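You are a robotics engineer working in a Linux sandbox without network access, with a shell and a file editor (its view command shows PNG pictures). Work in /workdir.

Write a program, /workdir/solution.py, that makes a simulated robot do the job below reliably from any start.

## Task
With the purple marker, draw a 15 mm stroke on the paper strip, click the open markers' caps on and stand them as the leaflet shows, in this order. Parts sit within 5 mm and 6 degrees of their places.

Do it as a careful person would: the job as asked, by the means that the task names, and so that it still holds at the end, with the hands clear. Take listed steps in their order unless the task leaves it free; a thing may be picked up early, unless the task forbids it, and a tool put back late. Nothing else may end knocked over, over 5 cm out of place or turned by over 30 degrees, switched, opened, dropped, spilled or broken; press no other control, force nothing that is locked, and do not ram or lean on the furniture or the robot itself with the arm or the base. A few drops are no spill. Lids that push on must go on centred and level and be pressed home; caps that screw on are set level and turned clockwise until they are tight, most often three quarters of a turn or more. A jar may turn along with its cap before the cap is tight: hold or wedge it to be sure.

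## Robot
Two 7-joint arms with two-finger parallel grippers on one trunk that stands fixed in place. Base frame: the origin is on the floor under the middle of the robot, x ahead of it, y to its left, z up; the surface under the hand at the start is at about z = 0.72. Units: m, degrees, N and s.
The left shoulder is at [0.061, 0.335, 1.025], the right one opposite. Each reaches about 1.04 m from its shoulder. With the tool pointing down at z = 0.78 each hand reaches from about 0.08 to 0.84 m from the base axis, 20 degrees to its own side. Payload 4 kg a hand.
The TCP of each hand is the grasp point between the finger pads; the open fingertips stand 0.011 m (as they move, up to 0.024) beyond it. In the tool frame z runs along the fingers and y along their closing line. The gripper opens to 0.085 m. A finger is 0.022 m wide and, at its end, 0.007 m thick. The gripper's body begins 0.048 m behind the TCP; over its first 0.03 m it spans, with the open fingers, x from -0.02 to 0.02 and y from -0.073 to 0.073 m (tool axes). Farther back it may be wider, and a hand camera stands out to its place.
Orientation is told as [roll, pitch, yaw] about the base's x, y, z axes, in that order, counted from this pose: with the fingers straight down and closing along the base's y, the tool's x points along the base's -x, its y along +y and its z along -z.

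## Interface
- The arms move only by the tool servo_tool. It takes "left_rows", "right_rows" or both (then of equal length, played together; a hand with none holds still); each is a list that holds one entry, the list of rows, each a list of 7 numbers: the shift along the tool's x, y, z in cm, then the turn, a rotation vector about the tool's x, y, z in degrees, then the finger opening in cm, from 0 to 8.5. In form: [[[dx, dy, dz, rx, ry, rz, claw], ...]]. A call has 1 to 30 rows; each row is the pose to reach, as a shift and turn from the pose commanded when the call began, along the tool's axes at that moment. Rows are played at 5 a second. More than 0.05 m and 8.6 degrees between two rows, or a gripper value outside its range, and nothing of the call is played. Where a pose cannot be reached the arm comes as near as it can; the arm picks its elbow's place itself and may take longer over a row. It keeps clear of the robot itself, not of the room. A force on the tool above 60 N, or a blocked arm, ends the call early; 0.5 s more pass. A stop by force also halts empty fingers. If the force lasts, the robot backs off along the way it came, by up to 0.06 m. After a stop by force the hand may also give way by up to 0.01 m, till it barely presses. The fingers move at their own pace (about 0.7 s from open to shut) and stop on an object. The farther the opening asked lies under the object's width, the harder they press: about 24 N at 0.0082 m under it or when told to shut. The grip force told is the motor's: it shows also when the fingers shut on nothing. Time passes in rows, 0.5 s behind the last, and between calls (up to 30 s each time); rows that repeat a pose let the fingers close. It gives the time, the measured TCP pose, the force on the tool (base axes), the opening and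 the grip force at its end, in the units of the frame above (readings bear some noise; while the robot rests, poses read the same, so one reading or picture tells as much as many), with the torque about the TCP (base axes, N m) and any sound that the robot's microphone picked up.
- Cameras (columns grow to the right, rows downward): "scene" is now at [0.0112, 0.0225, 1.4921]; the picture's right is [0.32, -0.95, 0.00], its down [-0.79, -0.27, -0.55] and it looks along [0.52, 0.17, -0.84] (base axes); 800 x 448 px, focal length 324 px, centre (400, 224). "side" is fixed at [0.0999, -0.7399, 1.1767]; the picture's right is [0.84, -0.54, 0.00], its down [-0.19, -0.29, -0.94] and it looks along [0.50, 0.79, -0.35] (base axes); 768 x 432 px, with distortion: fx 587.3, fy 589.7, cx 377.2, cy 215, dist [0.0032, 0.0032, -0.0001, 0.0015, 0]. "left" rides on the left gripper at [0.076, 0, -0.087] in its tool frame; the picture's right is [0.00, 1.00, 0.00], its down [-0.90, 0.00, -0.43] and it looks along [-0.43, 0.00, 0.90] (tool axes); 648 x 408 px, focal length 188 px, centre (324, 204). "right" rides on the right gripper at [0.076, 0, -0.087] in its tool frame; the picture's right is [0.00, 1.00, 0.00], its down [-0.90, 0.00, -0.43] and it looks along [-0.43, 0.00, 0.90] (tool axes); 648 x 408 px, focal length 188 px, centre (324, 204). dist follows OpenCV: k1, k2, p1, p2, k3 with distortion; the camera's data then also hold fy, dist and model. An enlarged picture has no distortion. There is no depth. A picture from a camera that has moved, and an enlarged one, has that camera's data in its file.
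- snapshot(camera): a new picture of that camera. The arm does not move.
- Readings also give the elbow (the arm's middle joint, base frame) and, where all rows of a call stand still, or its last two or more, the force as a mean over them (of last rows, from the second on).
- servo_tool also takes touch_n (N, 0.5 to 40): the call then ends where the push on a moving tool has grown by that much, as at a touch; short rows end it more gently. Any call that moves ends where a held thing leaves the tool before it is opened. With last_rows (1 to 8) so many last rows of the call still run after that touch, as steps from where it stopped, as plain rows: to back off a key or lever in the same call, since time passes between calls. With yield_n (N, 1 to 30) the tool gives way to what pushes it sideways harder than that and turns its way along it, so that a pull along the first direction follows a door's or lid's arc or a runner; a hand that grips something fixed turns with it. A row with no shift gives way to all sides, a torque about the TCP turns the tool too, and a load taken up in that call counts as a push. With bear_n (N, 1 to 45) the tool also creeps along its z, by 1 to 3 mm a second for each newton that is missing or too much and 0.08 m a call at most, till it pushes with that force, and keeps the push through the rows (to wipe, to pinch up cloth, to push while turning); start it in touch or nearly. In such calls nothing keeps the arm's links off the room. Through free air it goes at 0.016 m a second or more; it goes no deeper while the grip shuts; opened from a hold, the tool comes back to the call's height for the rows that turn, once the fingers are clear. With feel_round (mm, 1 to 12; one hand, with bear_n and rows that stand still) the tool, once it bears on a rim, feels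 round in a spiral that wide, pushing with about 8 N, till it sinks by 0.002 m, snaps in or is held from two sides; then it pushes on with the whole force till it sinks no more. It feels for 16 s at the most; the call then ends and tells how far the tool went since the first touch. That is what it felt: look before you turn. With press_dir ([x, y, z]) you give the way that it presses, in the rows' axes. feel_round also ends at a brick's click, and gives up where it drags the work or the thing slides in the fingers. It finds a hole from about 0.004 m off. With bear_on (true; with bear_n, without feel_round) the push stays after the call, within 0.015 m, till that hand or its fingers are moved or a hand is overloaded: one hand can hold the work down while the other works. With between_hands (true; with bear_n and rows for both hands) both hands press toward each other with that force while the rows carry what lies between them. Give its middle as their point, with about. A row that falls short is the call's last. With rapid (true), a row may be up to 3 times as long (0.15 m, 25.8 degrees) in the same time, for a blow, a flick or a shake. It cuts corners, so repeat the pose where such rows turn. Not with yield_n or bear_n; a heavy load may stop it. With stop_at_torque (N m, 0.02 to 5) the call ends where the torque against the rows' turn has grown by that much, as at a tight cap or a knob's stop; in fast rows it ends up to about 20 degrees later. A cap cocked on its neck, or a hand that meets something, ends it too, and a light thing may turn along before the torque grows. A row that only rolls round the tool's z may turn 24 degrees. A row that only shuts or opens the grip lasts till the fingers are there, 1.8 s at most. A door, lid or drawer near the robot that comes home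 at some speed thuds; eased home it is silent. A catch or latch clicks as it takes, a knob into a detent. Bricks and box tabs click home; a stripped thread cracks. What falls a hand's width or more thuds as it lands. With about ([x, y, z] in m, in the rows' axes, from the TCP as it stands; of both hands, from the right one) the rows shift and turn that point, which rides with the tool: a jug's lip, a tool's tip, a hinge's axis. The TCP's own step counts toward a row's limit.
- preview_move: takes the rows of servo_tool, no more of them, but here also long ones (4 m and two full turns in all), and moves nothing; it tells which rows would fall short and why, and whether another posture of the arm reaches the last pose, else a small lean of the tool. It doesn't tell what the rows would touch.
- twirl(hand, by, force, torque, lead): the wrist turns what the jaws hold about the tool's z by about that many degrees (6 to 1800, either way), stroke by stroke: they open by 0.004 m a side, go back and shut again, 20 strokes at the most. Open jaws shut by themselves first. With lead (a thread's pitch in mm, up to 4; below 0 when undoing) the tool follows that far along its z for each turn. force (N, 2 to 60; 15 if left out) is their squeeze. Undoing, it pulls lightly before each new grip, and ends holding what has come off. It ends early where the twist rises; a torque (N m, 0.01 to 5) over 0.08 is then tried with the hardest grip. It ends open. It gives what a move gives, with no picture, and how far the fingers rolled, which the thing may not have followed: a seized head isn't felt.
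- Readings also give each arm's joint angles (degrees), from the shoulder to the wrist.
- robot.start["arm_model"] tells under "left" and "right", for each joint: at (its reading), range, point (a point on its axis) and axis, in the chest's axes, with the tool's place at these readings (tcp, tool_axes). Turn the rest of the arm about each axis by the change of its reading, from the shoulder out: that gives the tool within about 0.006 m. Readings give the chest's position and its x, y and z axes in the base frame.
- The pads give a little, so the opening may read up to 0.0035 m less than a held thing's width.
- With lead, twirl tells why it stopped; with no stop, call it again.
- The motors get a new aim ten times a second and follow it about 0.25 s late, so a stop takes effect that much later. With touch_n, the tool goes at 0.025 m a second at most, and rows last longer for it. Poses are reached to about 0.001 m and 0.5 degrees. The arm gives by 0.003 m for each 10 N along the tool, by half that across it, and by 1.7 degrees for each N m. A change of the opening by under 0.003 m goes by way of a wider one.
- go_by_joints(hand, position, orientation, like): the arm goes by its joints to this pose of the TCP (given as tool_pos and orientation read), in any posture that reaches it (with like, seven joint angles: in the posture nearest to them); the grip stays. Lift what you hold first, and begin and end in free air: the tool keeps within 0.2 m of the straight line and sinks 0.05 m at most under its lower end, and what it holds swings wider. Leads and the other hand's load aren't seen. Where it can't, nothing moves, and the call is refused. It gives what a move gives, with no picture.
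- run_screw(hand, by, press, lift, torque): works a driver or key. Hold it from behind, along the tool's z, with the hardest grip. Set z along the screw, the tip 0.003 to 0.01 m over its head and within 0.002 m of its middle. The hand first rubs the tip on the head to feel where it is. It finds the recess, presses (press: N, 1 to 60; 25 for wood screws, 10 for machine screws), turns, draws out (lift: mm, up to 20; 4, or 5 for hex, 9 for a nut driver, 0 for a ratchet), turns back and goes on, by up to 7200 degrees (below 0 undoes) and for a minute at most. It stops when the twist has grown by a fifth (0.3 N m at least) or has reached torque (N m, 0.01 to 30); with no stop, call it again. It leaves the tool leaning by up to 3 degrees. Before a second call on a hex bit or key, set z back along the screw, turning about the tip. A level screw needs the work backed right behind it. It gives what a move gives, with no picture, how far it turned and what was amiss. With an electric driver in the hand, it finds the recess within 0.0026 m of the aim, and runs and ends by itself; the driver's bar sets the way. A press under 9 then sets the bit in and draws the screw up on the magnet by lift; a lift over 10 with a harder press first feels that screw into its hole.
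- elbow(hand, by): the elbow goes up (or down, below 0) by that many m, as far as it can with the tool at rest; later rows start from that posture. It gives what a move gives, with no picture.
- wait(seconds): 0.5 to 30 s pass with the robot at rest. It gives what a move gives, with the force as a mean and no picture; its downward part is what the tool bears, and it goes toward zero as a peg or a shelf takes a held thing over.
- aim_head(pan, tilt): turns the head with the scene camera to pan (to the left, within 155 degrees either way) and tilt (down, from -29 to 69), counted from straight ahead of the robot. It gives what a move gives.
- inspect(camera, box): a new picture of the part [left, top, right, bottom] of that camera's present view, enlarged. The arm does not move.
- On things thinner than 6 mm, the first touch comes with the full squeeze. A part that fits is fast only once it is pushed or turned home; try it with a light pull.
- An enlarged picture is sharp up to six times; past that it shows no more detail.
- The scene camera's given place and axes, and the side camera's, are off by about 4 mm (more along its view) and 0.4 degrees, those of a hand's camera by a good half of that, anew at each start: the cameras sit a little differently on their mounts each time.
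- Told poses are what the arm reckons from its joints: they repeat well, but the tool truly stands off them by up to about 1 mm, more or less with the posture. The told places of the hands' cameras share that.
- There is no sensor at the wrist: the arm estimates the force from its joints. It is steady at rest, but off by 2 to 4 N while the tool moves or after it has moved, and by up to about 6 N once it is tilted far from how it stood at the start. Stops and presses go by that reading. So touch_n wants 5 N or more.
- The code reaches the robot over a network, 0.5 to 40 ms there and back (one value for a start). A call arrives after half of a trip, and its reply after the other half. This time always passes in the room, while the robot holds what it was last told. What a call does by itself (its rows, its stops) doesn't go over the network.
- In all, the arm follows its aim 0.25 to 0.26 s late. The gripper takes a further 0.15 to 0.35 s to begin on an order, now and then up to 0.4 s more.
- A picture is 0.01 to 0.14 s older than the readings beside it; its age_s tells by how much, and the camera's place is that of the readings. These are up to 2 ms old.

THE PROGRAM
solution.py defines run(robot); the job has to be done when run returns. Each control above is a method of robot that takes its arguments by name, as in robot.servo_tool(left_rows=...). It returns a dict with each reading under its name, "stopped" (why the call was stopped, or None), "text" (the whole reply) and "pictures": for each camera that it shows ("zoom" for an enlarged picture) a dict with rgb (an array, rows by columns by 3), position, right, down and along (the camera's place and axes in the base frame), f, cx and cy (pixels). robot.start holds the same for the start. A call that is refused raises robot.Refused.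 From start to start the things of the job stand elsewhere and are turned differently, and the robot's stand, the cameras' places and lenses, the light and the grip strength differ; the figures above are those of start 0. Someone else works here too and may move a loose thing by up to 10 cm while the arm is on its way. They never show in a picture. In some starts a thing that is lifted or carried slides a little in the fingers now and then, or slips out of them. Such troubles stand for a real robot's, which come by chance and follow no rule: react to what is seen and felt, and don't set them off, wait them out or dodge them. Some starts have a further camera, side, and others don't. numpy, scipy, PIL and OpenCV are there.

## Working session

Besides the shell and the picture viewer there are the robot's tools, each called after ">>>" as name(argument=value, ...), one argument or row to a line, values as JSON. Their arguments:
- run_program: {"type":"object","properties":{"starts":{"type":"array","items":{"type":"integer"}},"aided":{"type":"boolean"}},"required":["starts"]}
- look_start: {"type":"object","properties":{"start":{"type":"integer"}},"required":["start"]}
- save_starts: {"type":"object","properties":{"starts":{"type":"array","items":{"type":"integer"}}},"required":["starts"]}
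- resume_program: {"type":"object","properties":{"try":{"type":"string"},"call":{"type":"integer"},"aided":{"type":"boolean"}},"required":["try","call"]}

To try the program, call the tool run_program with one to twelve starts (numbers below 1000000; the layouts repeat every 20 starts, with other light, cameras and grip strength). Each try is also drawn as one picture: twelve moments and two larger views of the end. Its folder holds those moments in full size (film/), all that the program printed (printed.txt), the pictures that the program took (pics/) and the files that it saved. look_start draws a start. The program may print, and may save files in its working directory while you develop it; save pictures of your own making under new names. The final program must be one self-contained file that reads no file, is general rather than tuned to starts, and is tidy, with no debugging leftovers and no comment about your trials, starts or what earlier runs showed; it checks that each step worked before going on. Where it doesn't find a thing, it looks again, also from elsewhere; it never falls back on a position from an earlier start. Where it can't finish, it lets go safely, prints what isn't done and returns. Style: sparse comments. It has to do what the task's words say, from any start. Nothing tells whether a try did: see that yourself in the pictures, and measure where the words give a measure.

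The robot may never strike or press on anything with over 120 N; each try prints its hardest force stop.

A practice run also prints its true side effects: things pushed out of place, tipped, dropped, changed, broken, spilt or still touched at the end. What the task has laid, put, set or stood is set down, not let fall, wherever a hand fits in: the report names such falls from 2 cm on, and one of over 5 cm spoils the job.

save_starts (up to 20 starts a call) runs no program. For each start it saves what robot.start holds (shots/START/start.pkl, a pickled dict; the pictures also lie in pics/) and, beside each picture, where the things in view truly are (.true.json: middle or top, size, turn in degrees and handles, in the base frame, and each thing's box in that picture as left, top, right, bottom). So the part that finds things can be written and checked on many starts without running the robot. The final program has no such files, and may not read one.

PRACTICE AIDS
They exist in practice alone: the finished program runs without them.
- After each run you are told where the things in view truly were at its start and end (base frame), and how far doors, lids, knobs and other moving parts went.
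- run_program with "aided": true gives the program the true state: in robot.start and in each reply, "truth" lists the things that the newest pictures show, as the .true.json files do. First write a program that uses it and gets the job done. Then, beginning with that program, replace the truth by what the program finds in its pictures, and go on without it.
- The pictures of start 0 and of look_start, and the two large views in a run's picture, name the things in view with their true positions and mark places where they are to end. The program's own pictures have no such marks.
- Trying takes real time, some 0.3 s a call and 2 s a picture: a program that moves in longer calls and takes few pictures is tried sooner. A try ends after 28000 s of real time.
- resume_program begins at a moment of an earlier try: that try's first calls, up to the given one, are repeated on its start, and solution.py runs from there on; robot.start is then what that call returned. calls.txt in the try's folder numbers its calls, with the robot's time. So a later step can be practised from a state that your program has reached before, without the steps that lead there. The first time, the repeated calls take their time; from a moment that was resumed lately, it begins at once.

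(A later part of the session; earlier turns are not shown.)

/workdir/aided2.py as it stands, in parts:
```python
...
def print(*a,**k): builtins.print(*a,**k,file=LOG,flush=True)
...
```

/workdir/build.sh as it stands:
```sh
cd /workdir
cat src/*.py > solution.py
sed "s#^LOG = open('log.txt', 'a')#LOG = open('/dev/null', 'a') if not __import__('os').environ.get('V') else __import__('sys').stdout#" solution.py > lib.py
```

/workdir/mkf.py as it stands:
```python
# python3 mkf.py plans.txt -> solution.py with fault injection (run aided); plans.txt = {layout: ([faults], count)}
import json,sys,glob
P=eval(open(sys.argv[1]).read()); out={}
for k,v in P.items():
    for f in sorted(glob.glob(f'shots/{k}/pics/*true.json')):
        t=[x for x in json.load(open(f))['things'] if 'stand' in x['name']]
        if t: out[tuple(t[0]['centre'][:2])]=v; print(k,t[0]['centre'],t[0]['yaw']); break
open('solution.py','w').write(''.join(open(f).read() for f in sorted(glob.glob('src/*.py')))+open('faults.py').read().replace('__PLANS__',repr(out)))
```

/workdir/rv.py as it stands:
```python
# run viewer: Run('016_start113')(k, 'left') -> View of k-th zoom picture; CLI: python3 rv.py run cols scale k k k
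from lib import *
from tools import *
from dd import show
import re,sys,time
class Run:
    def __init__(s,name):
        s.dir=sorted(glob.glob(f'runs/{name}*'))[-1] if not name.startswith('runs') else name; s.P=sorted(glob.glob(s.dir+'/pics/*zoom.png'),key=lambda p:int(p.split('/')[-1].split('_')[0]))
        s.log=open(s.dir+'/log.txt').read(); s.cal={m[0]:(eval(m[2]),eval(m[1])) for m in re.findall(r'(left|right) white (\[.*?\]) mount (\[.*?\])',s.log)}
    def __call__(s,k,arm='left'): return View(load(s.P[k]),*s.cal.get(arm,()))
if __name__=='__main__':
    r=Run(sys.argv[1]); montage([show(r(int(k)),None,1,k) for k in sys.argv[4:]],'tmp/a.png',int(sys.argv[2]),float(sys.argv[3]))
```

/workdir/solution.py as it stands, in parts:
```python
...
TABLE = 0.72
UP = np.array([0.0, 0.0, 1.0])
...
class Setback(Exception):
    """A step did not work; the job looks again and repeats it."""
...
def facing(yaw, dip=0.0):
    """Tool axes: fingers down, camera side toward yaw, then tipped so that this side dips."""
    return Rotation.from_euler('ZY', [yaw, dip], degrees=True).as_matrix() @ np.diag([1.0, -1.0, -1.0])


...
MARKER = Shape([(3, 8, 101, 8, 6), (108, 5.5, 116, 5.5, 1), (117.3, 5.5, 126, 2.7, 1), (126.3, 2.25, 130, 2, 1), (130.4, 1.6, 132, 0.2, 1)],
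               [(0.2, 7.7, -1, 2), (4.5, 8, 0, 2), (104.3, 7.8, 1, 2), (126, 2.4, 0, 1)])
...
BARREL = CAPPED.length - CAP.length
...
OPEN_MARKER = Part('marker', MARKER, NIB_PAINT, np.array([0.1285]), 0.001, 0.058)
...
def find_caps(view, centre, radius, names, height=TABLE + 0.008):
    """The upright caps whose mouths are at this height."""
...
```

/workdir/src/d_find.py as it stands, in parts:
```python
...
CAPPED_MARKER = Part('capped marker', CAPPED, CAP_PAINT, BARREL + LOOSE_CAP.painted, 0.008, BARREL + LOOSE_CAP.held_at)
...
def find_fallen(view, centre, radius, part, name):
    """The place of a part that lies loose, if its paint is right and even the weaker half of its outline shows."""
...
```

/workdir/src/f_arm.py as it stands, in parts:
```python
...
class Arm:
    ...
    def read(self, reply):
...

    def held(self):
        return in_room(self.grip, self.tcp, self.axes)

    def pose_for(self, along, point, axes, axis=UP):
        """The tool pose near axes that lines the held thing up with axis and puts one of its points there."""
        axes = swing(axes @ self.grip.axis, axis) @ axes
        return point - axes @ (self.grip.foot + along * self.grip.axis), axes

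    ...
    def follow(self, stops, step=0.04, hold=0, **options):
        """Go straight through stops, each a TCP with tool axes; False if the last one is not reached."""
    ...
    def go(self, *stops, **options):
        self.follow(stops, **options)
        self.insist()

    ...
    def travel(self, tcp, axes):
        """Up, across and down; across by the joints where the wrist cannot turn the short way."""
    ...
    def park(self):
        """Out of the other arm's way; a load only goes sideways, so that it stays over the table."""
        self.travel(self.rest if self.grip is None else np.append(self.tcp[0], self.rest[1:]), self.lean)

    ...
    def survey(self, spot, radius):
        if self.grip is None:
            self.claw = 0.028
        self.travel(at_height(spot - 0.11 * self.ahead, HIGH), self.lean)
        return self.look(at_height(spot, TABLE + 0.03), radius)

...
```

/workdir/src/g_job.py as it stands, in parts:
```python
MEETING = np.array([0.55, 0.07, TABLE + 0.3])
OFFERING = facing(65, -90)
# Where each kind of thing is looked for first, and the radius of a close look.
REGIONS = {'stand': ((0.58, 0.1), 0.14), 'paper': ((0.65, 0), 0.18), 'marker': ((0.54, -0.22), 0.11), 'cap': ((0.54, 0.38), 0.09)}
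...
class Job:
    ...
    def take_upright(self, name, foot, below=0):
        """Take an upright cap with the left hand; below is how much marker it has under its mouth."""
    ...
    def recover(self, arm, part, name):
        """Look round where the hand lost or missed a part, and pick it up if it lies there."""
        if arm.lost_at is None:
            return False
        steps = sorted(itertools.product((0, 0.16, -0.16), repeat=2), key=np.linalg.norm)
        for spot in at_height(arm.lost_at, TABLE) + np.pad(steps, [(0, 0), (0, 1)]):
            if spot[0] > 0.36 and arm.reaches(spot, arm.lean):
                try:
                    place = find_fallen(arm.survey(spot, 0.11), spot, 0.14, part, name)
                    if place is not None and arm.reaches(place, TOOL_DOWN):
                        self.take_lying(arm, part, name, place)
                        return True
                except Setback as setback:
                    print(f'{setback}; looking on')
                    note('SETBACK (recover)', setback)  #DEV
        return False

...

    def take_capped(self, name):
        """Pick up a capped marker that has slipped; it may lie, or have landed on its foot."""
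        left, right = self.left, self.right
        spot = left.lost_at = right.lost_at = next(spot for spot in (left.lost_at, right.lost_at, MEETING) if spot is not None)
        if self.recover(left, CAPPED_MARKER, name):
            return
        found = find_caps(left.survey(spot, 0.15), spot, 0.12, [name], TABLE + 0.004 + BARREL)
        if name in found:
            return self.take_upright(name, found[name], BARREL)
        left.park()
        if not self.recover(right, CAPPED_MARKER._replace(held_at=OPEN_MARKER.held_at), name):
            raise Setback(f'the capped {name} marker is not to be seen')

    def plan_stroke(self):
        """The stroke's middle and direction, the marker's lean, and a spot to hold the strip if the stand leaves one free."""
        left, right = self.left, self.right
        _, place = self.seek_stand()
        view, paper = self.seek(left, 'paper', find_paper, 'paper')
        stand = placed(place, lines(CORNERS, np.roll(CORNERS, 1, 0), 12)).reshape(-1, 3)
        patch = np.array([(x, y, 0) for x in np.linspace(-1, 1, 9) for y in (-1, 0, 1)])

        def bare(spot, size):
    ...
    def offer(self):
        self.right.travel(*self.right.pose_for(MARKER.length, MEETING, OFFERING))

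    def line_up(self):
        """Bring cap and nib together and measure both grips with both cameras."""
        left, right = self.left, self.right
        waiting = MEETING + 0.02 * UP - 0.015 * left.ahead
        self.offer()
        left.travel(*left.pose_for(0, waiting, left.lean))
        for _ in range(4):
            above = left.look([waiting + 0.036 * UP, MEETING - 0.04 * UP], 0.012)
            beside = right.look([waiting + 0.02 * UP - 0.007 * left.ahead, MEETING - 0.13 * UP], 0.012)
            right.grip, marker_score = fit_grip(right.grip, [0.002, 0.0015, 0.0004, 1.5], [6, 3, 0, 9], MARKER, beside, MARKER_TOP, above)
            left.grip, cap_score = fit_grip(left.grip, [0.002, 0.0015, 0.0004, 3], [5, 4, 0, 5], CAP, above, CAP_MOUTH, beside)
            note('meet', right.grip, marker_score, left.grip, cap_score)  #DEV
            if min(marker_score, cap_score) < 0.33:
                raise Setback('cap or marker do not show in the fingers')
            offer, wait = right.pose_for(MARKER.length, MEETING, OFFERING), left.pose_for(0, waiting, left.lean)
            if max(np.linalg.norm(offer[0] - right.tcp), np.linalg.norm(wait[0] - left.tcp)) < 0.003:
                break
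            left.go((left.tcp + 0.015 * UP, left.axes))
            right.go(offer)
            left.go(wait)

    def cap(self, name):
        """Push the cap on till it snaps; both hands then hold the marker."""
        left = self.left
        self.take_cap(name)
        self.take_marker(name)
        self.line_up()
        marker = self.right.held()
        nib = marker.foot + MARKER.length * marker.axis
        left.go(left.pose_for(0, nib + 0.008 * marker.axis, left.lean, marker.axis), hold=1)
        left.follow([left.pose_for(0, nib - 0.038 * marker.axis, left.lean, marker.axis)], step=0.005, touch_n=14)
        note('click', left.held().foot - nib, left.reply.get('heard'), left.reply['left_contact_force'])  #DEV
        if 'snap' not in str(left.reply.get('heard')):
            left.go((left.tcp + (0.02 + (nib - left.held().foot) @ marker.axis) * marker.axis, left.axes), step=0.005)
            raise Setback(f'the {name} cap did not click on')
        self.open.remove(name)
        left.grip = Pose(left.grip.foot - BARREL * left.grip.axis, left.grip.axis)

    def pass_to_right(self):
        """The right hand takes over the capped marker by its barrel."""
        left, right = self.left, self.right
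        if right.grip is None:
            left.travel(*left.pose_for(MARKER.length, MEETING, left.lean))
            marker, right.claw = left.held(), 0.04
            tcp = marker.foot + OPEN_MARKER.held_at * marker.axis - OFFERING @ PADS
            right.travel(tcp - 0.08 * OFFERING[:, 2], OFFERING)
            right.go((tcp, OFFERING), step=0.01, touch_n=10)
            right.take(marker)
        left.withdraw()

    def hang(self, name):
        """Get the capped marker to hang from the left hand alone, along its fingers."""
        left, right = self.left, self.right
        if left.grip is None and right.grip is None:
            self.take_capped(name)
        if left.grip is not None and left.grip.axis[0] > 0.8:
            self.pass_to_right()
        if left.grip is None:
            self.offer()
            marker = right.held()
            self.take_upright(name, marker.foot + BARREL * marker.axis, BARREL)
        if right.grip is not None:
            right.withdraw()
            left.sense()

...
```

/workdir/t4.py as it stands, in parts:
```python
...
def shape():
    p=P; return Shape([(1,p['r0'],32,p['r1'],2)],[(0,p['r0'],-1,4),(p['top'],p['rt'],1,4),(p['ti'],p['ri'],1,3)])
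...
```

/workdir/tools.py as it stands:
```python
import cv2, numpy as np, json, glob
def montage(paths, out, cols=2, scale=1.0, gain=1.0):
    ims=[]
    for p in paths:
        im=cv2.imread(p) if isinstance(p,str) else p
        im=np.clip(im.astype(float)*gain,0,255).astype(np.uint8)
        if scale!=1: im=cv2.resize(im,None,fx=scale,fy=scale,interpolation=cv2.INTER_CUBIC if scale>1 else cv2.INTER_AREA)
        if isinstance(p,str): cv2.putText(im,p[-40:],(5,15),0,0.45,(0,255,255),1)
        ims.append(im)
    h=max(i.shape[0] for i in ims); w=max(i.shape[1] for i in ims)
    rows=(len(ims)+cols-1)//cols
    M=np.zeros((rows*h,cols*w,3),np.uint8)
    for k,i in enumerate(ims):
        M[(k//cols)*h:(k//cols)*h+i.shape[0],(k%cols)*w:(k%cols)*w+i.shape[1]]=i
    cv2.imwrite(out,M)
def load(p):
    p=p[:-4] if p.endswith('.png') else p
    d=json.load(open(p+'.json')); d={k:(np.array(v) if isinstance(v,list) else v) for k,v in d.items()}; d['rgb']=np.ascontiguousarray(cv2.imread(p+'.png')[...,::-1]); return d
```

```bash
cd /workdir && grep -n "SETBACK\|FAULT\|not arrived\|click\|gap\|meet" runs/024_start4/log.txt | grep -v "not where\|in the way" | cut -c1-230 | sed -n '1,70p'
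```

```text
26:029/p8 left gap 0.0168
28:031/p8 FAULT slip ['slip', 'left', 'takeL', 1, np.float64(0.11999999999999997)] [575.9 389.3 915.2]
30:033/p8 SETBACK ('purple',) the left hand lost its load
36:056/p11 left not arrived [ 0.2  0.3 30.6] 
64:092/p24 left gap 0
65:093/p24 SETBACK ('purple',) the left fingers missed
69:111/p26 left not arrived [5.7 2.6 9.6] [-22.6, 49.6, -32.4, 91.8, 33.7, 47.3, 104.9]
70:111/p26 SETBACK (recover) the left arm did not get there: out of reach
78:122/p30 left not arrived [10.2  3.7  0.2] [-25.4, 68.1, -103.8, 30.9, 89.8, 115.7, 175.2]
99:160/p40 left not arrived [ 2.2  0.4 30.5] 
127:205/p53 left not arrived [ 0.2  0.6 30.2] 
152:252/p66 left not arrived [-0.4  0.2 30.6] 
154:253/p66 left not arrived [ 105.4 -202.6  -30.2] [33.1, 70.5, 115.8, 80.1, -73.5, 117.5, -175.7]
185:330/p78 left gap 0.0168
203:343/p81 right gap 0.0152
204:349/p83 meet ([-58.1  -0.2  14.8] [ 1.    -0.     0.009]) 0.5398 ([-8.   0.1 35.3] [ 0.342  0.    -0.94 ]) 0.6284
206:351/p83 click [  0.9  -0.6 -32.2] snap [-2.0, 1.9, 11.6]
219:374/p88 left gap 0.0168
228:385/p90 right gap 0.0152
229:391/p92 meet ([-58.7  -0.2  13.7] [ 1.    -0.     0.009]) 0.5051 ([-8.1 -0.1 35.2] [ 0.347 -0.    -0.938]) 0.6381
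231:393/p92 click [  0.6   0.2 -31.2] snap [-0.3, 0.1, 12.8]
233:398/p92 FAULT slip ['slip', 'left', 'withdrawR', 2, np.float64(0.027200000000000085)] [ 543.7   99.6 1020. ]
235:400/p92 SETBACK ('orange',) the left hand lost its load
240:426/p96 left gap 0.0164
241:427/p96 left not arrived [-12.3 -15.8   1.5] [-17.3, 46.6, -58.4, 144.9, -2.8, -72.9, 50.2]
242:427/p96 SETBACK ('orange',) a move of the left arm was refused: it found no way there; nothing moved
243:440/p96 left not arrived [-2.3 88.   0. ] [-42.2, 47.8, -83.5, 144.9, -27.7, -59.9, 58.5]
244:440/p96 SETBACK ('orange',) a move of the left arm was refused: it found no way there; nothing moved
245:453/p96 left not arrived [-0.1 85.9 -1. ] [-40.8, 47.1, -81.0, 145.0, -25.3, -60.6, 56.2]
246:453/p96 SETBACK ('orange',) a move of the left arm was refused: it found no way there; nothing moved
247:466/p96 left not arrived [ 0.3 83.8  1.4] [-40.3, 48.5, -82.8, 144.9, -27.1, -62.3, 58.2]
248:466/p96 SETBACK ('orange',) a move of the left arm was refused: it found no way there; nothing moved
249:479/p96 left not arrived [ 0.9 85.4  0.5] [-41.0, 48.1, -82.1, 144.8, -26.1, -61.0, 57.6]
250:479/p96 SETBACK ('orange',) a move of the left arm was refused: it found no way there; nothing moved
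251:492/p96 left not arrived [ 0.7 84.8 -0.3] [-40.9, 48.8, -82.7, 144.8, -26.8, -61.5, 58.5]
252:505/p96 left not arrived [ 0.5 86.1 -0.1] [-38.7, 37.5, -71.1, 144.7, -16.8, -54.7, 42.9]
260:542/p98 left gap 0.0168
268:553/p100 right gap 0.0152
269:559/p102 meet ([-58.4  -0.3  14. ] [ 1.    -0.     0.005]) 0.479 ([-8.9  0.1 35.9] [ 0.354  0.    -0.935]) 0.5952
271:561/p102 click [  0.5   0.5 -31.6] snap [-0.5, 0.0, 10.4]
283:597/p111 left not arrived [ 0.4  1.8 30. ] 
304:624/p121 left gap 0
305:625/p121 SETBACK ('purple',) the left fingers missed
315:653/p127 left not arrived [-17.  -19.3  -0.2] [-175.4, -63.1, -84.3, 41.8, -81.3, 114.4, 134.9]
316:658/p128 left not arrived [8.  5.3 0. ] [-25.9, 69.0, -107.6, 32.5, 93.1, 116.9, 175.4]
334:701/p139 left not arrived [ 2.5 -0.2 30.6] 
353:726/p149 left gap 0
354:727/p149 SETBACK ('purple',) the left fingers missed
358:751/p152 left gap 0.0152
360:752/p152 SETBACK ('purple',) the left hand lost its load
366:775/p155 left not arrived [-0.8  0.1  7.9] 
367:777/p155 left gap 0
368:778/p155 SETBACK (recover) the left fingers missed
396:827/p169 left not arrived [0.2 1.2 5.5] 
397:829/p169 left gap 0
398:830/p169 SETBACK (recover) the left fingers missed
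420:856/p179 left gap 0
421:857/p179 SETBACK ('purple',) the left fingers missed
426:918/p183 left gap 0.0164
427:919/p183 left not arrived [ -9.8 -14.7   0.3] [-19.5, 53.9, -65.7, 144.9, -6.0, -76.9, 58.4]
428:919/p183 SETBACK ('orange',) a move of the left arm was refused: it found no way there; nothing moved
429:932/p183 left not arrived [-2.9 88.6 -0.8] [-37.1, 32.3, -65.1, 144.9, -11.6, -51.6, 34.9]
430:932/p183 SETBACK ('orange',) a move of the left arm was refused: it found no way there; nothing moved
431:945/p183 left not arrived [-0.5 88.   1.1] [-33.5, 29.3, -59.1, 145.0, -7.6, -51.8, 28.7]
432:945/p183 SETBACK ('orange',) a move of the left arm was refused: it found no way there; nothing moved
433:958/p183 left not arrived [ 0.6 85.2 -0.5] [-34.7, 32.2, -62.5, 144.8, -10.2, -53.1, 33.5]
434:958/p183 SETBACK ('orange',) a move of the left arm was refused: it found no way there; nothing moved
435:971/p183 left not arrived [ 0.7 85.3  0.8] [-36.5, 35.0, -66.7, 144.9, -13.4, -54.7, 38.0]
436:971/p183 SETBACK ('orange',) a move of the left arm was refused: it found no way there; nothing moved
437:984/p183 left not arrived [-0.  85.1  0.6] [-37.5, 36.5, -69.1, 144.9, -15.2, -55.0, 40.3]
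```

```bash
cd /workdir && sh build.sh && sed -n '49,56p' runs/024_start9/log.txt | cut -c1-200; python3 rv.py 024_start9 2 0.8 14 15 16 22
```

```text
057/p13 FAULT slip ['dump', 'left', 'withdrawR', 1, np.float64(0.027300000000000074), [0.58, -0.1, 0.81, -45, -80]] [ 580. -100.  810.]
059/p13 SETBACK ('purple',) the left hand lost its load
072/p14 stand [688.5 163.8 765.8  -9.4] 0.6463 0.7269
075/p15 purple stands [-2.7  2.2 65.5] 0.2242 0.2061 grey 0.8008 0.06687
087/p21 purple fallen capped marker [ 530.3 -199.   728.5  -91. ] 0.3471 0.432
089/p22 purple cap [0.35] [594.6 -72.3 828. ]
092/p23 purple cap close [603.2 -61.5 828. ] 0.1561 0.09301 grey 0.7656
092/p23 SETBACK ('purple',) the purple cap is not where it was
```

View /workdir/tmp/a.png

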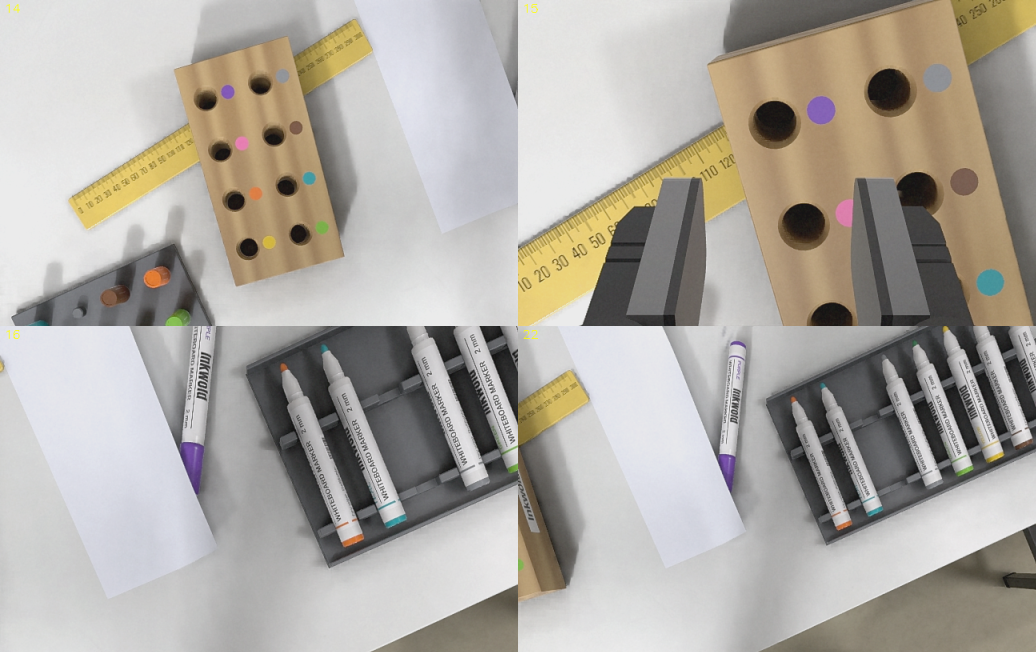

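```bash
cd /workdir && cat dr.py; cat t27.py | head -30; cat > t30.py <<'E'
import os; os.environ['V']='1'
from rv import *
r=Run('024_start9')
print(find_fallen(r(22),np.array([.58,-.1,.72]),0.14,CAPPED_MARKER,'purple'))
E
python3 t30.py
```

```text
from rv import *
import pickle
RECS=[]
for d in sorted(glob.glob('runs/022_*')):
    r=Run(d)
    for rec in pickle.load(open(d+'/data.pkl','rb')):
        rec['run']=r; rec['id']=d[-3:]; RECS.append(rec)
def V(rec,k): return rec['run'](rec[k],rec['arm'])
if __name__=='__main__':
    for i,r in enumerate(RECS):
        t=r['truth'][0] if r['truth'] else {}
        print(i,r['id'],r['kind'],r['name'],r['how'],np.round(r['at'][:2],2),t.get('centre'),t.get('tilt'),'close' in r)
    for kind,f in (('marker','a'),('cap','b'),('capped','c')):
        montage([show(V(r,'close'),None,1,str(i)) for i,r in enumerate(RECS) if r['kind']==kind and 'close' in r],f'tmp/{f}.png',4,0.6)
from dr import *
P=pickle.load(open('tmp/places2.pkl','rb')); C=pickle.load(open('tmp/cands.pkl','rb'))
PART={'marker':OPEN_MARKER,'cap':LOOSE_CAP,'capped':CAPPED_MARKER}
VS={}; rows=[]
for i,n,place,score in C:
    r=RECS[i]; v=VS.setdefault(i,None) or V(r,'near'); VS[i]=v; part=PART[r['kind']]; pose=lying(place,part.shape.length)
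    true=n==r['name'] and np.linalg.norm(place[:2]-P[i][:2])<0.008
    runs,shown=part.shape.outline(v,pose); e=np.sort(v.edges(runs[shown],0.0006))
    c=paint_of(v,part,place); bar=np.exp(np.median(paint_on(v,pose,np.arange(0.01,0.1,0.003),0.008),0))
    rows.append((r['kind'],true,i,n,score,e[:len(e)//2].mean(),unlike(c,part.paints[n]),unlike_in_any_light(c,part.paints[n]),bar.min(),np.exp(c)*100))
for kind in PART:
    R=[x for x in rows if x[0]==kind]; m=lambda x:(x[4]+x[5])/2-0.5*x[6]
    R.sort(key=m,reverse=True); k=0
    for x in R:
        if x[1] or k<7: print(kind,'T' if x[1] else '-',x[2],x[3],'%.2f |'%m(x),*['%.2f'%y for y in x[4:9]],x[9].round())
        k+=not x[1]
000/p-1 purple fallen capped marker [ 598.7 -173.1  728.5    7.3] 0.4082 0.4154
None
```

```bash
cd /workdir && python3 - <<'E'
p='src/g_job.py'; s=open(p).read()
s=s.replace('''OFFERING = facing(65, -90)
''','''OFFERING, FACING_IT = facing(65, -90), facing(-70, -90)
''')
old=s[s.index("    def take_capped(self, name):"):s.index("    def plan_stroke")]
new='''    def take_capped(self, name):
        """Pick up a capped marker that has slipped; it may lie, or have landed on its foot."""
        left, right = self.left, self.right
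        spot = left.lost_at = right.lost_at = next(spot for spot in (left.lost_at, right.lost_at, MEETING) if spot is not None)
        for arm, part in ((right, CAPPED_MARKER._replace(held_at=OPEN_MARKER.held_at)), (left, CAPPED_MARKER)):
            (left if arm is right else right).park()
            if self.recover(arm, part, name):
                return
        found = find_caps(left.survey(spot, 0.15), spot, 0.12, [name], TABLE + 0.004 + BARREL)
        if name not in found:
            raise Setback(f'the capped {name} marker is not to be seen')
        self.take_upright(name, found[name], BARREL)

'''
s=s.replace(old,new)
s=s.replace('''                    place = find_fallen(arm.survey(spot, 0.11), spot, 0.14, part, name)''','''                    place = find_fallen(arm.survey(spot, 0.09 + part.shape.length / 2), spot, 0.14, part, name)''')
s=s.replace('''    def line_up(self):
        """Bring cap and nib together and measure both grips with both cameras."""
        left, right = self.left, self.right
        waiting = MEETING + 0.02 * UP - 0.015 * left.ahead
        self.offer()
        left.travel(*left.pose_for(0, waiting, left.lean))
''','''    def left_axes(self):
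        """The left hand meets the right one level if its load lies across the fingers."""
        return FACING_IT if self.left.crosswise() else self.left.lean

    def line_up(self):
        """Bring cap and nib together and measure both grips with both cameras."""
        left, right, axes = self.left, self.right, self.left_axes()
        ahead = np.cross(UP, axes[:, 1])
        waiting = MEETING + 0.02 * UP - 0.015 * ahead
        self.offer()
        left.travel(*left.pose_for(0, waiting, axes))
''')
s=s.replace("waiting + 0.02 * UP - 0.007 * left.ahead","waiting + 0.02 * UP - 0.007 * ahead")
s=s.replace("left.pose_for(0, waiting, left.lean)\n","left.pose_for(0, waiting, axes)\n")
s=s.replace('''        marker = self.right.held()
        nib = marker.foot + MARKER.length * marker.axis
        left.go(left.pose_for(0, nib + 0.008 * marker.axis, left.lean, marker.axis), hold=1)
        left.follow([left.pose_for(0, nib - 0.038 * marker.axis, left.lean, marker.axis)], step=0.005, touch_n=14)
''','''        marker, axes = self.right.held(), self.left_axes()
        nib = marker.foot + MARKER.length * marker.axis
        left.go(left.pose_for(0, nib + 0.008 * marker.axis, axes, marker.axis), hold=1)
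        left.follow([left.pose_for(0, nib - 0.038 * marker.axis, axes, marker.axis)], step=0.005, touch_n=14)
''')
s=s.replace("left.travel(*left.pose_for(MARKER.length, MEETING, left.lean))","left.travel(*left.pose_for(MARKER.length, MEETING, self.left_axes()))")
s=s.replace("if left.grip is not None and left.grip.axis[0] > 0.8:","if left.crosswise():")
open(p,'w').write(s)
p='src/f_arm.py'; s=open(p).read()
s=s.replace('''    def held(self):''','''    def crosswise(self):
        return self.grip is not None and self.grip.axis[0] > 0.8

    def held(self):''')
open(p,'w').write(s)
E
cat > p1.txt <<'E'
{1: ([('dump','left','takeL',1,0.1,[0.48,0.18,0.775,-70,-60]),('dump','left','withdrawR',2,0.03,[0.47,0.22,0.84,-70,-60])],2),
 7: ([('dump','left','takeL',1,0.1,[0.5,0.05,0.775,-70,-60]),('dump','left','withdrawR',2,0.03,[0.5,0.05,0.84,-40,-60])],2),
 4: ([('slip','left','withdrawR',1,0.03),('slip','left','takeL',3,0.45)],2),
 9: ([('slip','left','withdrawR',1,0.12),('slip','right','takeR',3,0.5)],2)}
E
python3 mkf.py p1.txt && python3 -c "import ast;ast.parse(open('solution.py').read())"; grep -n "left.lean" src/g_job.py
```

```text
1 [0.624, 0.001, 0.743] 99.0
7 [0.629, 0.192, 0.745] -174.0
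4 [0.635, 0.141, 0.745] 50.0
9 [0.691, 0.163, 0.745] -9.0
171:        holds = [spot for spot in np.vstack(spots) if bare(spot, 0.008) and apart(spot[None], stand) > 0.042 and left.reaches(spot, left.lean)]
245:        return FACING_IT if self.left.crosswise() else self.left.lean
```

>>> run_program(
  starts=[1,7,4,9],
  aided=true,
)

```text
start 1: the program ran to its end; ended at 1039 s after 687 calls; force stops 0; side effects: none; picture: runs/025_start1/film.png
truly, at the start (base frame, m): purple marker middle [0.566, -0.268, 0.738], turned -94.0 degrees; paper strip middle [0.725, -0.128, 0.724], its own corners [[0.576, -0.082, 0.722], [0.578, -0.175, 0.739], [0.869, -0.168, 0.747], [0.872, -0.077, 0.727]], 100% lying open; bamboo stand middle [0.624, 0.001, 0.743], turned 99.0 degrees; yellow marker middle [0.558, -0.361, 0.738], turned -94.0 degrees; orange marker middle [0.57, -0.206, 0.738], turned -94.0 degrees; pink marker middle [0.553, -0.423, 0.738], turned -95.0 degrees; lime marker middle [0.561, -0.33, 0.738], turned -95.0 degrees; teal marker middle [0.568, -0.237, 0.738], turned -95.0 degrees; brown marker middle [0.556, -0.39, 0.738], turned -94.0 degrees; grey marker middle [0.563, -0.299, 0.738], turned -94.0 degrees; yellow marker cap middle [0.606, 0.274, 0.745], turned -94.0 degrees; orange marker cap middle [0.647, 0.228, 0.745], turned -94.0 degrees; pink marker cap middle [0.613, 0.357, 0.745], turned -94.0 degrees; purple marker cap middle [0.653, 0.312, 0.745], turned -94.0 degrees; lime marker cap middle [0.603, 0.232, 0.745], turned -94.0 degrees; teal marker cap middle [0.657, 0.354, 0.745], turned -94.0 degrees
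truly, at the end (base frame, m): purple marker middle [0.585, 0.06, 0.794], turned 31.0 degrees; paper strip middle [0.725, -0.128, 0.724], its own corners [[0.576, -0.082, 0.722], [0.578, -0.175, 0.739], [0.869, -0.168, 0.747], [0.872, -0.077, 0.727]], 100% lying open; bamboo stand middle [0.624, 0.001, 0.743], turned 99.0 degrees; yellow marker middle [0.469, 0.193, 0.728], turned 13.0 degrees; orange marker middle [0.57, -0.208, 0.738], turned -94.0 degrees; pink marker middle [0.553, -0.424, 0.738], turned -94.0 degrees; lime marker middle [0.56, -0.331, 0.738], turned -94.0 degrees; teal marker middle [0.568, -0.239, 0.738], turned -94.0 degrees; brown marker middle [0.556, -0.393, 0.738], turned -94.0 degrees; grey marker middle [0.563, -0.3, 0.738], turned -94.0 degrees; yellow marker cap middle [0.45, 0.244, 0.729], turned -159.0 degrees; orange marker cap middle [0.647, 0.228, 0.745], turned -94.0 degrees; pink marker cap middle [0.613, 0.357, 0.745], turned -94.0 degrees; purple marker cap middle [0.585, 0.06, 0.849], turned 53.0 degrees; lime marker cap middle [0.603, 0.232, 0.745], turned -94.0 degrees; teal marker cap middle [0.657, 0.354, 0.745], turned -94.0 degrees
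the left hand lost its load; looking again
the left arm did not get there: out of reach; looking again
the left hand lost its load; looking again
a move of the right arm was refused: it found no way there; nothing moved; looking on
the capped yellow marker is not to be seen; looking again
a move of the right arm was refused: it found no way there; nothing moved; looking on
the capped yellow marker is not to be seen; looking again
a move of the right arm was refused: it found no way there; nothing moved; looking on
the capped yellow marker is not to be seen; looking again
a move of the right arm was refused: it found no way there; nothing moved; looking on
the capped yellow marker is not to be seen; looking again
a move of the right arm was refused: it found no way there; nothing moved; looking on
the capped yellow marker is not to be seen; looking again
a move of the right arm was refused: it found no way there; nothing moved; looking on
the capped yellow marker is not to be seen; looking again
a move of the right arm was refused: it found no way there; nothing moved; looking on
the capped yellow marker is not to be seen; looking again
a move of the right arm was refused: it found no way there; nothing moved; looking on
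the capped yellow marker is not to be seen; looking again
a move of the right arm was refused: it found no way there; nothing moved; looking on
the capped yellow marker is not to be seen; looking again
a move of the right arm was refused: it found no way there; nothing moved; looking on
the capped yellow marker is not to be seen; looking again
a move of the right arm was refused: it found no way there; nothing moved; looking on
the capped yellow marker is not to be seen; looking again
['purple']

start 7: the program ran to its end; ended at 1479 s after 817 calls; force stops 0; side effects: none; picture: runs/025_start7/film.png
truly, at the start (base frame, m): purple marker middle [0.572, -0.124, 0.738], turned -86.0 degrees; paper strip middle [0.675, 0.023, 0.724], its own corners [[0.526, 0.069, 0.72], [0.527, -0.024, 0.738], [0.824, -0.022, 0.733], [0.823, 0.073, 0.72]], 100% lying open; bamboo stand middle [0.629, 0.192, 0.745], turned -174.0 degrees; yellow marker middle [0.578, -0.217, 0.738], turned -86.0 degrees; orange marker middle [0.568, -0.062, 0.738], turned -86.0 degrees; pink marker middle [0.582, -0.279, 0.738], turned -86.0 degrees; lime marker middle [0.576, -0.186, 0.738], turned -86.0 degrees; teal marker middle [0.57, -0.093, 0.738], turned -86.0 degrees; brown marker middle [0.58, -0.246, 0.738], turned -86.0 degrees; grey marker middle [0.574, -0.155, 0.738], turned -86.0 degrees; yellow marker cap middle [0.537, 0.418, 0.745], turned -86.0 degrees; orange marker cap middle [0.583, 0.379, 0.745], turned -86.0 degrees; pink marker cap middle [0.532, 0.502, 0.745], turned -86.0 degrees; purple marker cap middle [0.578, 0.463, 0.745], turned -86.0 degrees; lime marker cap middle [0.539, 0.376, 0.745], turned -86.0 degrees; teal marker cap middle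 [0.576, 0.505, 0.745], turned -86.0 degrees
truly, at the end (base frame, m): purple marker middle [0.569, 0.156, 0.794], turned 32.0 degrees; paper strip middle [0.674, 0.023, 0.724], its own corners [[0.525, 0.068, 0.728], [0.526, -0.028, 0.722], [0.823, -0.021, 0.729], [0.821, 0.074, 0.726]], 100% lying open; bamboo stand middle [0.629, 0.192, 0.745], turned -174.0 degrees; yellow marker middle [0.519, 0.022, 0.728], turned 51.0 degrees; orange marker middle [0.568, -0.063, 0.738], turned -86.0 degrees; pink marker middle [0.582, -0.28, 0.738], turned -86.0 degrees; lime marker middle [0.576, -0.187, 0.738], turned -86.0 degrees; teal marker middle [0.57, -0.094, 0.738], turned -86.0 degrees; brown marker middle [0.58, -0.247, 0.738], turned -86.0 degrees; grey marker middle [0.574, -0.156, 0.738], turned -86.0 degrees; yellow marker cap middle [0.475, 0.056, 0.729], turned -128.0 degrees; orange marker cap middle [0.583, 0.379, 0.745], turned -86.0 degrees; pink marker cap middle [0.532, 0.502, 0.745], turned -86.0 degrees; purple marker cap middle [0.568, 0.156, 0.849], turned 46.0 degrees; lime marker cap middle [0.54, 0.376, 0.745], turned -86.0 degrees; teal marker cap middle [0.576, 0.505, 0.745], turned -86.0 degrees
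the left hand lost its load; looking again
the left hand lost its load; looking again
the yellow capped marker is not where it was; looking on
a move of the left arm was refused: it found no way there; nothing moved; looking on
the yellow cap is not where it was; looking again
the yellow capped marker is not where it was; looking on
the yellow capped marker is not where it was; looking on
the capped yellow marker is not to be seen; looking again
the yellow capped marker is not where it was; looking on
the yellow capped marker is not where it was; looking on
the capped yellow marker is not to be seen; looking again
the yellow capped marker is not where it was; looking on
the yellow capped marker is not where it was; looking on
the yellow cap is not where it was; looking again
the yellow capped marker is not where it was; looking on
the yellow capped marker is not where it was; looking on
the capped yellow marker is not to be seen; looking again
the yellow capped marker is not where it was; looking on
the yellow capped marker is not where it was; looking on
the capped yellow marker is not to be seen; looking again
the yellow capped marker is not where it was; looking on
the yellow capped marker is not where it was; looking on
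the yellow cap is not where it was; looking again
the yellow capped marker is not where it was; looking on
the yellow capped marker is not where it was; looking on
the yellow cap is not where it was; looking again
the yellow capped marker is not where it was; looking on
the yellow capped marker is not where it was; looking on
the capped yellow marker is not to be seen; looking again
the yellow capped marker is not where it was; looking on
the yellow capped marker is not where it was; looking on
the left fingers missed; looking again
the yellow capped marker is not where it was; looking on
the yellow capped marker is not where it was; looking on
the yellow cap is not where it was; looking again
['purple']

start 4: the program ran to its end; ended at 907 s after 613 calls; force stops 0; side effects: none; picture: runs/025_start4/film.png
truly, at the start (base frame, m): purple marker middle [0.512, -0.195, 0.738], turned -93.0 degrees; paper strip middle [0.675, -0.027, 0.724], its own corners [[0.526, 0.019, 0.72], [0.527, -0.074, 0.738], [0.824, -0.072, 0.733], [0.823, 0.023, 0.72]], 100% lying open; bamboo stand middle [0.635, 0.141, 0.745], turned 50.0 degrees; yellow marker middle [0.508, -0.288, 0.738], turned -93.0 degrees; orange marker middle [0.515, -0.133, 0.738], turned -93.0 degrees; pink marker middle [0.505, -0.35, 0.738], turned -93.0 degrees; lime marker middle [0.51, -0.257, 0.738], turned -93.0 degrees; teal marker middle [0.514, -0.164, 0.738], turned -93.0 degrees; brown marker middle [0.507, -0.318, 0.738], turned -93.0 degrees; grey marker middle [0.511, -0.226, 0.738], turned -93.0 degrees; yellow marker cap middle [0.535, 0.348, 0.745], turned -93.0 degrees; orange marker cap middle [0.578, 0.304, 0.745], turned -93.0 degrees; pink marker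 cap middle [0.539, 0.431, 0.745], turned -93.0 degrees; purple marker cap middle [0.581, 0.387, 0.745], turned -93.0 degrees; lime marker cap middle [0.534, 0.306, 0.745], turned -93.0 degrees; teal marker cap middle [0.583, 0.429, 0.745], turned -93.0 degrees
truly, at the end (base frame, m): purple marker middle [0.652, 0.208, 0.796], turned 91.0 degrees; paper strip middle [0.675, -0.027, 0.724], its own corners [[0.526, 0.019, 0.72], [0.527, -0.074, 0.738], [0.824, -0.072, 0.733], [0.823, 0.023, 0.72]], 100% lying open; bamboo stand middle [0.635, 0.141, 0.745], turned 50.0 degrees; yellow marker middle [0.508, -0.288, 0.738], turned -92.0 degrees; orange marker middle [0.515, -0.134, 0.738], turned -93.0 degrees; pink marker middle [0.505, -0.35, 0.738], turned -93.0 degrees; lime marker middle [0.51, -0.256, 0.738], turned -93.0 degrees; teal marker middle [0.514, -0.164, 0.738], turned -93.0 degrees; brown marker middle [0.507, -0.319, 0.738], turned -93.0 degrees; grey marker middle [0.511, -0.227, 0.738], turned -93.0 degrees; yellow marker cap middle [0.761, 0.419, 0.728], turned -155.0 degrees; orange marker cap middle [0.577, 0.303, 0.745], turned -93.0 degrees; pink marker cap middle [0.539, 0.431, 0.745], turned -93.0 degrees; purple marker cap middle [0.651, 0.208, 0.851], turned -36.0 degrees; lime marker cap middle [0.533, 0.305, 0.745], turned -93.0 degrees; teal marker cap middle [0.583, 0.43, 0.745], turned -93.0 degrees
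the left hand lost its load; looking again
solution.py:988: UserWarning: Gimbal lock detected. Setting third angle to zero since it is not possible to uniquely determine all angles.
  self.right.travel(*self.right.pose_for(MARKER.length, MEETING, OFFERING))
a move of the right arm was refused: it found no way there; nothing moved; looking again
a move of the right arm was refused: it found no way there; nothing moved; looking again
the left hand lost its load; looking again
the yellow cap is not where it was; looking again
the yellow cap is not where it was; looking again
the left fingers missed; looking again
the left fingers missed; looking again
the left fingers missed; looking again
the left fingers missed; looking again
the left fingers missed; looking again
the left fingers missed; looking again
the left fingers missed; looking again
the left fingers missed; looking again
the left fingers missed; looking again
['purple']

start 9: the program ran to its end; ended at 296 s after 172 calls; force stops 0; side effects: none; picture: runs/025_start9/film.png
truly, at the start (base frame, m): purple marker middle [0.593, -0.213, 0.738], turned -91.0 degrees; paper strip middle [0.715, -0.023, 0.724], its own corners [[0.569, 0.031, 0.722], [0.565, -0.063, 0.735], [0.861, -0.067, 0.75], [0.866, 0.02, 0.72]], 100% lying open; bamboo stand middle [0.691, 0.163, 0.745], turned -9.0 degrees; yellow marker middle [0.591, -0.306, 0.738], turned -91.0 degrees; orange marker middle [0.594, -0.151, 0.738], turned -91.0 degrees; pink marker middle [0.59, -0.368, 0.738], turned -91.0 degrees; lime marker middle [0.592, -0.275, 0.738], turned -91.0 degrees; teal marker middle [0.594, -0.182, 0.738], turned -91.0 degrees; brown marker middle [0.591, -0.335, 0.738], turned -91.0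 degrees; grey marker middle [0.593, -0.244, 0.738], turned -91.0 degrees; yellow marker cap middle [0.601, 0.331, 0.745], turned -91.0 degrees; orange marker cap middle [0.645, 0.288, 0.745], turned -91.0 degrees; pink marker cap middle [0.603, 0.415, 0.745], turned -91.0 degrees; purple marker cap middle [0.646, 0.372, 0.745], turned -91.0 degrees; lime marker cap middle [0.601, 0.289, 0.745], turned -91.0 degrees; teal marker cap middle [0.647, 0.414, 0.745], turned -91.0 degrees
truly, at the end (base frame, m): purple marker middle [0.757, 0.183, 0.796], turned 34.0 degrees; paper strip middle [0.715, -0.023, 0.724], its own corners [[0.569, 0.031, 0.722], [0.565, -0.063, 0.735], [0.861, -0.067, 0.75], [0.866, 0.02, 0.72]], 100% lying open; bamboo stand middle [0.691, 0.163, 0.745], turned -9.0 degrees; yellow marker middle [0.633, 0.202, 0.794], turned 32.0 degrees; orange marker middle [0.594, -0.151, 0.738], turned -91.0 degrees; pink marker middle [0.59, -0.368, 0.738], turned -91.0 degrees; lime marker middle [0.592, -0.275, 0.738], turned -91.0 degrees; teal marker middle [0.594, -0.182, 0.738], turned -91.0 degrees; brown marker middle [0.591, -0.336, 0.738], turned -91.0 degrees; grey marker middle [0.592, -0.244, 0.738], turned -91.0 degrees; yellow marker cap middle [0.632, 0.203, 0.849], turned -90.0 degrees; orange marker cap middle [0.645, 0.288, 0.745], turned -91.0 degrees; pink marker cap middle [0.603, 0.415, 0.745], turned -91.0 degrees; purple marker cap middle [0.756, 0.183, 0.851], turned -88.0 degrees; lime marker cap middle [0.601, 0.289, 0.745], turned -91.0 degrees; teal marker cap middle [0.647, 0.414, 0.745], turned -91.0 degrees
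the left hand lost its load; looking again
['purple', 'yellow']
```

```bash
cd /workdir && sh build.sh; f(){ grep -n "SETBACK\|FAULT\|not arrived\|click\|meet\|fallen\|close\|>>" runs/025_start$1/log.txt | cut -c1-190 | sed -n "$2"; }; echo ==1; f 1 '1,48p'; echo ==7; f 7 '18,42p'
```

```text
==1
25:026/p8 purple cap close [652.4 312.  728. ] 0.5452 0.6211 purple 0.1294
28:033/p8 FAULT slip ['dump', 'left', 'takeL', 1, np.float64(0.06999999999999998), [0.48, 0.18, 0.775, -70, -60]] [480. 180. 775.]
29:035/p8 SETBACK ('purple',) the left hand lost its load
30:048/p9 purple fallen cap [483.7 179.8 728.3 112.2] 0.5893 0.2696
31:052/p10 purple cap close [484.  179.3 728.6 111.9] 0.5643 purple 0.1224
49:065/p13 purple marker close [ 564.7 -268.7  738.7   -4.4] 0.7259 purple 0.04943
51:074/p15 meet ([-58.    0.2  15.2] [ 1.     0.    -0.006]) 0.4966 ([-21.9  -0.2  16.1] [ 0.998 -0.     0.061]) 0.5599
52:076/p15   >> servo_tool t 141.6 None snap
53:076/p15 click [  0.6   0.5 -32.2] snap [0.8, 3.2, 15.2]
54:078/p15 left not arrived [ 11.3 -29.5   1.6] [-175.3, -55.1, -148.0, 119.8, -100.9, 117.6, 166.9]
55:078/p15 SETBACK ('purple',) the left arm did not get there: out of reach
56:093/p16 purple cap close [549.8  70.1 992. ] 0.6293 0.6296 purple 0.01562
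69:117/p21 yellow cap close [605.6 273.4 728. ] 0.6539 0.7454 yellow 0.4291
78:128/p23 yellow marker close [ 557.2 -362.   738.8   -4.4] 0.7644 yellow 0.03047
80:137/p25 meet ([-58.6   0.   17.9] [ 1.     0.    -0.006]) 0.4876 ([-8.7 -0.  36.5] [ 0.346  0.    -0.938]) 0.6427
81:142/p27 meet ([-58.7   0.1  18.3] [ 1.     0.    -0.011]) 0.4972 ([-8.8 -0.1 36.7] [ 0.34  0.   -0.94]) 0.6417
82:144/p27   >> servo_tool t 248.3 None snap
83:144/p27 click [ -0.1   1.5 -32.8] snap [-1.1, 0.8, 11.8]
85:151/p27 FAULT slip ['dump', 'left', 'withdrawR', 2, np.float64(0.02879999999999991), [0.47, 0.22, 0.84, -70, -60]] [470. 220. 840.]
86:152/p27   >> servo_tool t 262.7 None thud
87:153/p27 SETBACK ('yellow',) the left hand lost its load
90:171/p29 right not arrived [ 14.4 -85.5  -1.9] [-95.4, -33.4, -142.4, 74.8, -3.4, 65.8, -52.9]
91:171/p29 SETBACK (recover) a move of the right arm was refused: it found no way there; nothing moved
93:191/p38 SETBACK ('yellow',) the capped yellow marker is not to be seen
96:210/p40 right not arrived [ 13.  -79.5   0.1] [-98.9, -32.5, -149.4, 73.7, 1.0, 66.3, -56.6]
97:210/p40 SETBACK (recover) a move of the right arm was refused: it found no way there; nothing moved
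99:230/p49 SETBACK ('yellow',) the capped yellow marker is not to be seen
102:249/p51 right not arrived [ 15.4 -94.8  -0.1] [-98.1, -31.0, -147.2, 76.8, 0.0, 64.5, -54.7]
103:249/p51 SETBACK (recover) a move of the right arm was refused: it found no way there; nothing moved
105:269/p60 SETBACK ('yellow',) the capped yellow marker is not to be seen
108:288/p62 right not arrived [ 14.7 -85.1  -0.9] [-98.2, -32.1, -148.2, 75.0, 0.8, 65.3, -56.1]
109:288/p62 SETBACK (recover) a move of the right arm was refused: it found no way there; nothing moved
111:307/p71 SETBACK ('yellow',) the capped yellow marker is not to be seen
114:326/p73 right not arrived [ 13.  -73.8  -1.6] [-98.6, -33.2, -149.2, 73.1, 0.8, 66.2, -56.8]
115:326/p73 SETBACK (recover) a move of the right arm was refused: it found no way there; nothing moved
117:346/p82 SETBACK ('yellow',) the capped yellow marker is not to be seen
122:407/p86 right not arrived [ 15.3 -89.2  -0.7] [-98.8, -31.2, -149.1, 76.3, 1.4, 64.3, -56.2]
123:407/p86 SETBACK (recover) a move of the right arm was refused: it found no way there; nothing moved
125:428/p95 SETBACK ('yellow',) the capped yellow marker is not to be seen
128:447/p97 right not arrived [ 14.8 -83.6  -0.8] [-99.5, -31.9, -150.1, 74.7, 1.4, 65.5, -56.5]
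129:447/p97 SETBACK (recover) a move of the right arm was refused: it found no way there; nothing moved
131:467/p106 SETBACK ('yellow',) the capped yellow marker is not to be seen
134:486/p108 right not arrived [ 14.4 -80.4  -0.2] [-98.6, -32.6, -148.5, 73.9, 0.4, 66.1, -56.1]
135:486/p108 SETBACK (recover) a move of the right arm was refused: it found no way there; nothing moved
137:505/p117 SETBACK ('yellow',) the capped yellow marker is not to be seen
140:524/p119 right not arrived [ 15.3 -88.3  -0.9] [-99.5, -31.4, -150.0, 75.7, 1.7, 65.0, -56.4]
141:524/p119 SETBACK (recover) a move of the right arm was refused: it found no way there; nothing moved
143:544/p128 SETBACK ('yellow',) the capped yellow marker is not to be seen
==7
84:137/p25   >> servo_tool t 241.4 None thud
85:138/p25 SETBACK ('yellow',) the left hand lost its load
88:157/p28 yellow fallen capped marker [515.1  25.4 724.1 142.3] 0.506 0.2462
89:161/p29 yellow capped marker close [517.4  24.4 723.9 142. ] 0.5907 lime 0.7213
90:161/p29 SETBACK (recover) the yellow capped marker is not where it was
91:173/p34 yellow fallen capped marker [514.6  25.1 724.9 142.5] 0.5015 0.1403
92:174/p34 left not arrived [-106.8   69.    -0.2] [104.7, 37.6, 104.5, 109.7, 135.1, -65.4, -163.9]
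93:174/p34 SETBACK (recover) a move of the left arm was refused: it found no way there; nothing moved
94:177/p35 left not arrived [-0.8 61.   0. ] [107.3, 31.5, 88.1, 103.2, 142.4, -58.2, -165.0]
95:184/p38 yellow fallen capped marker [700.3 153.2 716.1 -90. ] 0.3134 0.4453
97:191/p41 yellow cap close [483.7  47.8 828. ] 0.2975 0.2042 lime 0.9082
98:191/p41 SETBACK ('yellow',) the yellow cap is not where it was
101:210/p44 yellow fallen capped marker [515.4  25.2 724.  142.3] 0.5029 0.2542
102:214/p45 yellow capped marker close [517.1  24.7 723.9 142.4] 0.5843 lime 0.6612
103:214/p45 SETBACK (recover) the yellow capped marker is not where it was
104:226/p50 yellow fallen capped marker [514.9  24.7 724.4 142.6] 0.4946 0.1452
105:230/p51 yellow capped marker close [516.3  24.6 722.6 142.1] 0.5884 lime 0.7712
106:230/p51 SETBACK (recover) the yellow capped marker is not where it was
107:236/p54 yellow fallen capped marker [638.5 146.3 726.6  -9.4] 0.3267 0.3424
109:242/p57 SETBACK ('yellow',) the capped yellow marker is not to be seen
112:262/p60 yellow fallen capped marker [515.2  24.8 723.5 142.3] 0.5117 0.2288
113:266/p61 yellow capped marker close [517.3  24.6 724.  142.2] 0.5864 lime 0.6468
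114:266/p61 SETBACK (recover) the yellow capped marker is not where it was
115:277/p66 yellow fallen capped marker [514.9  24.9 724.2 142.5] 0.4932 0.1517
116:281/p67 yellow capped marker close [516.7  24.9 723.4 142.4] 0.5807 lime 0.7304
```

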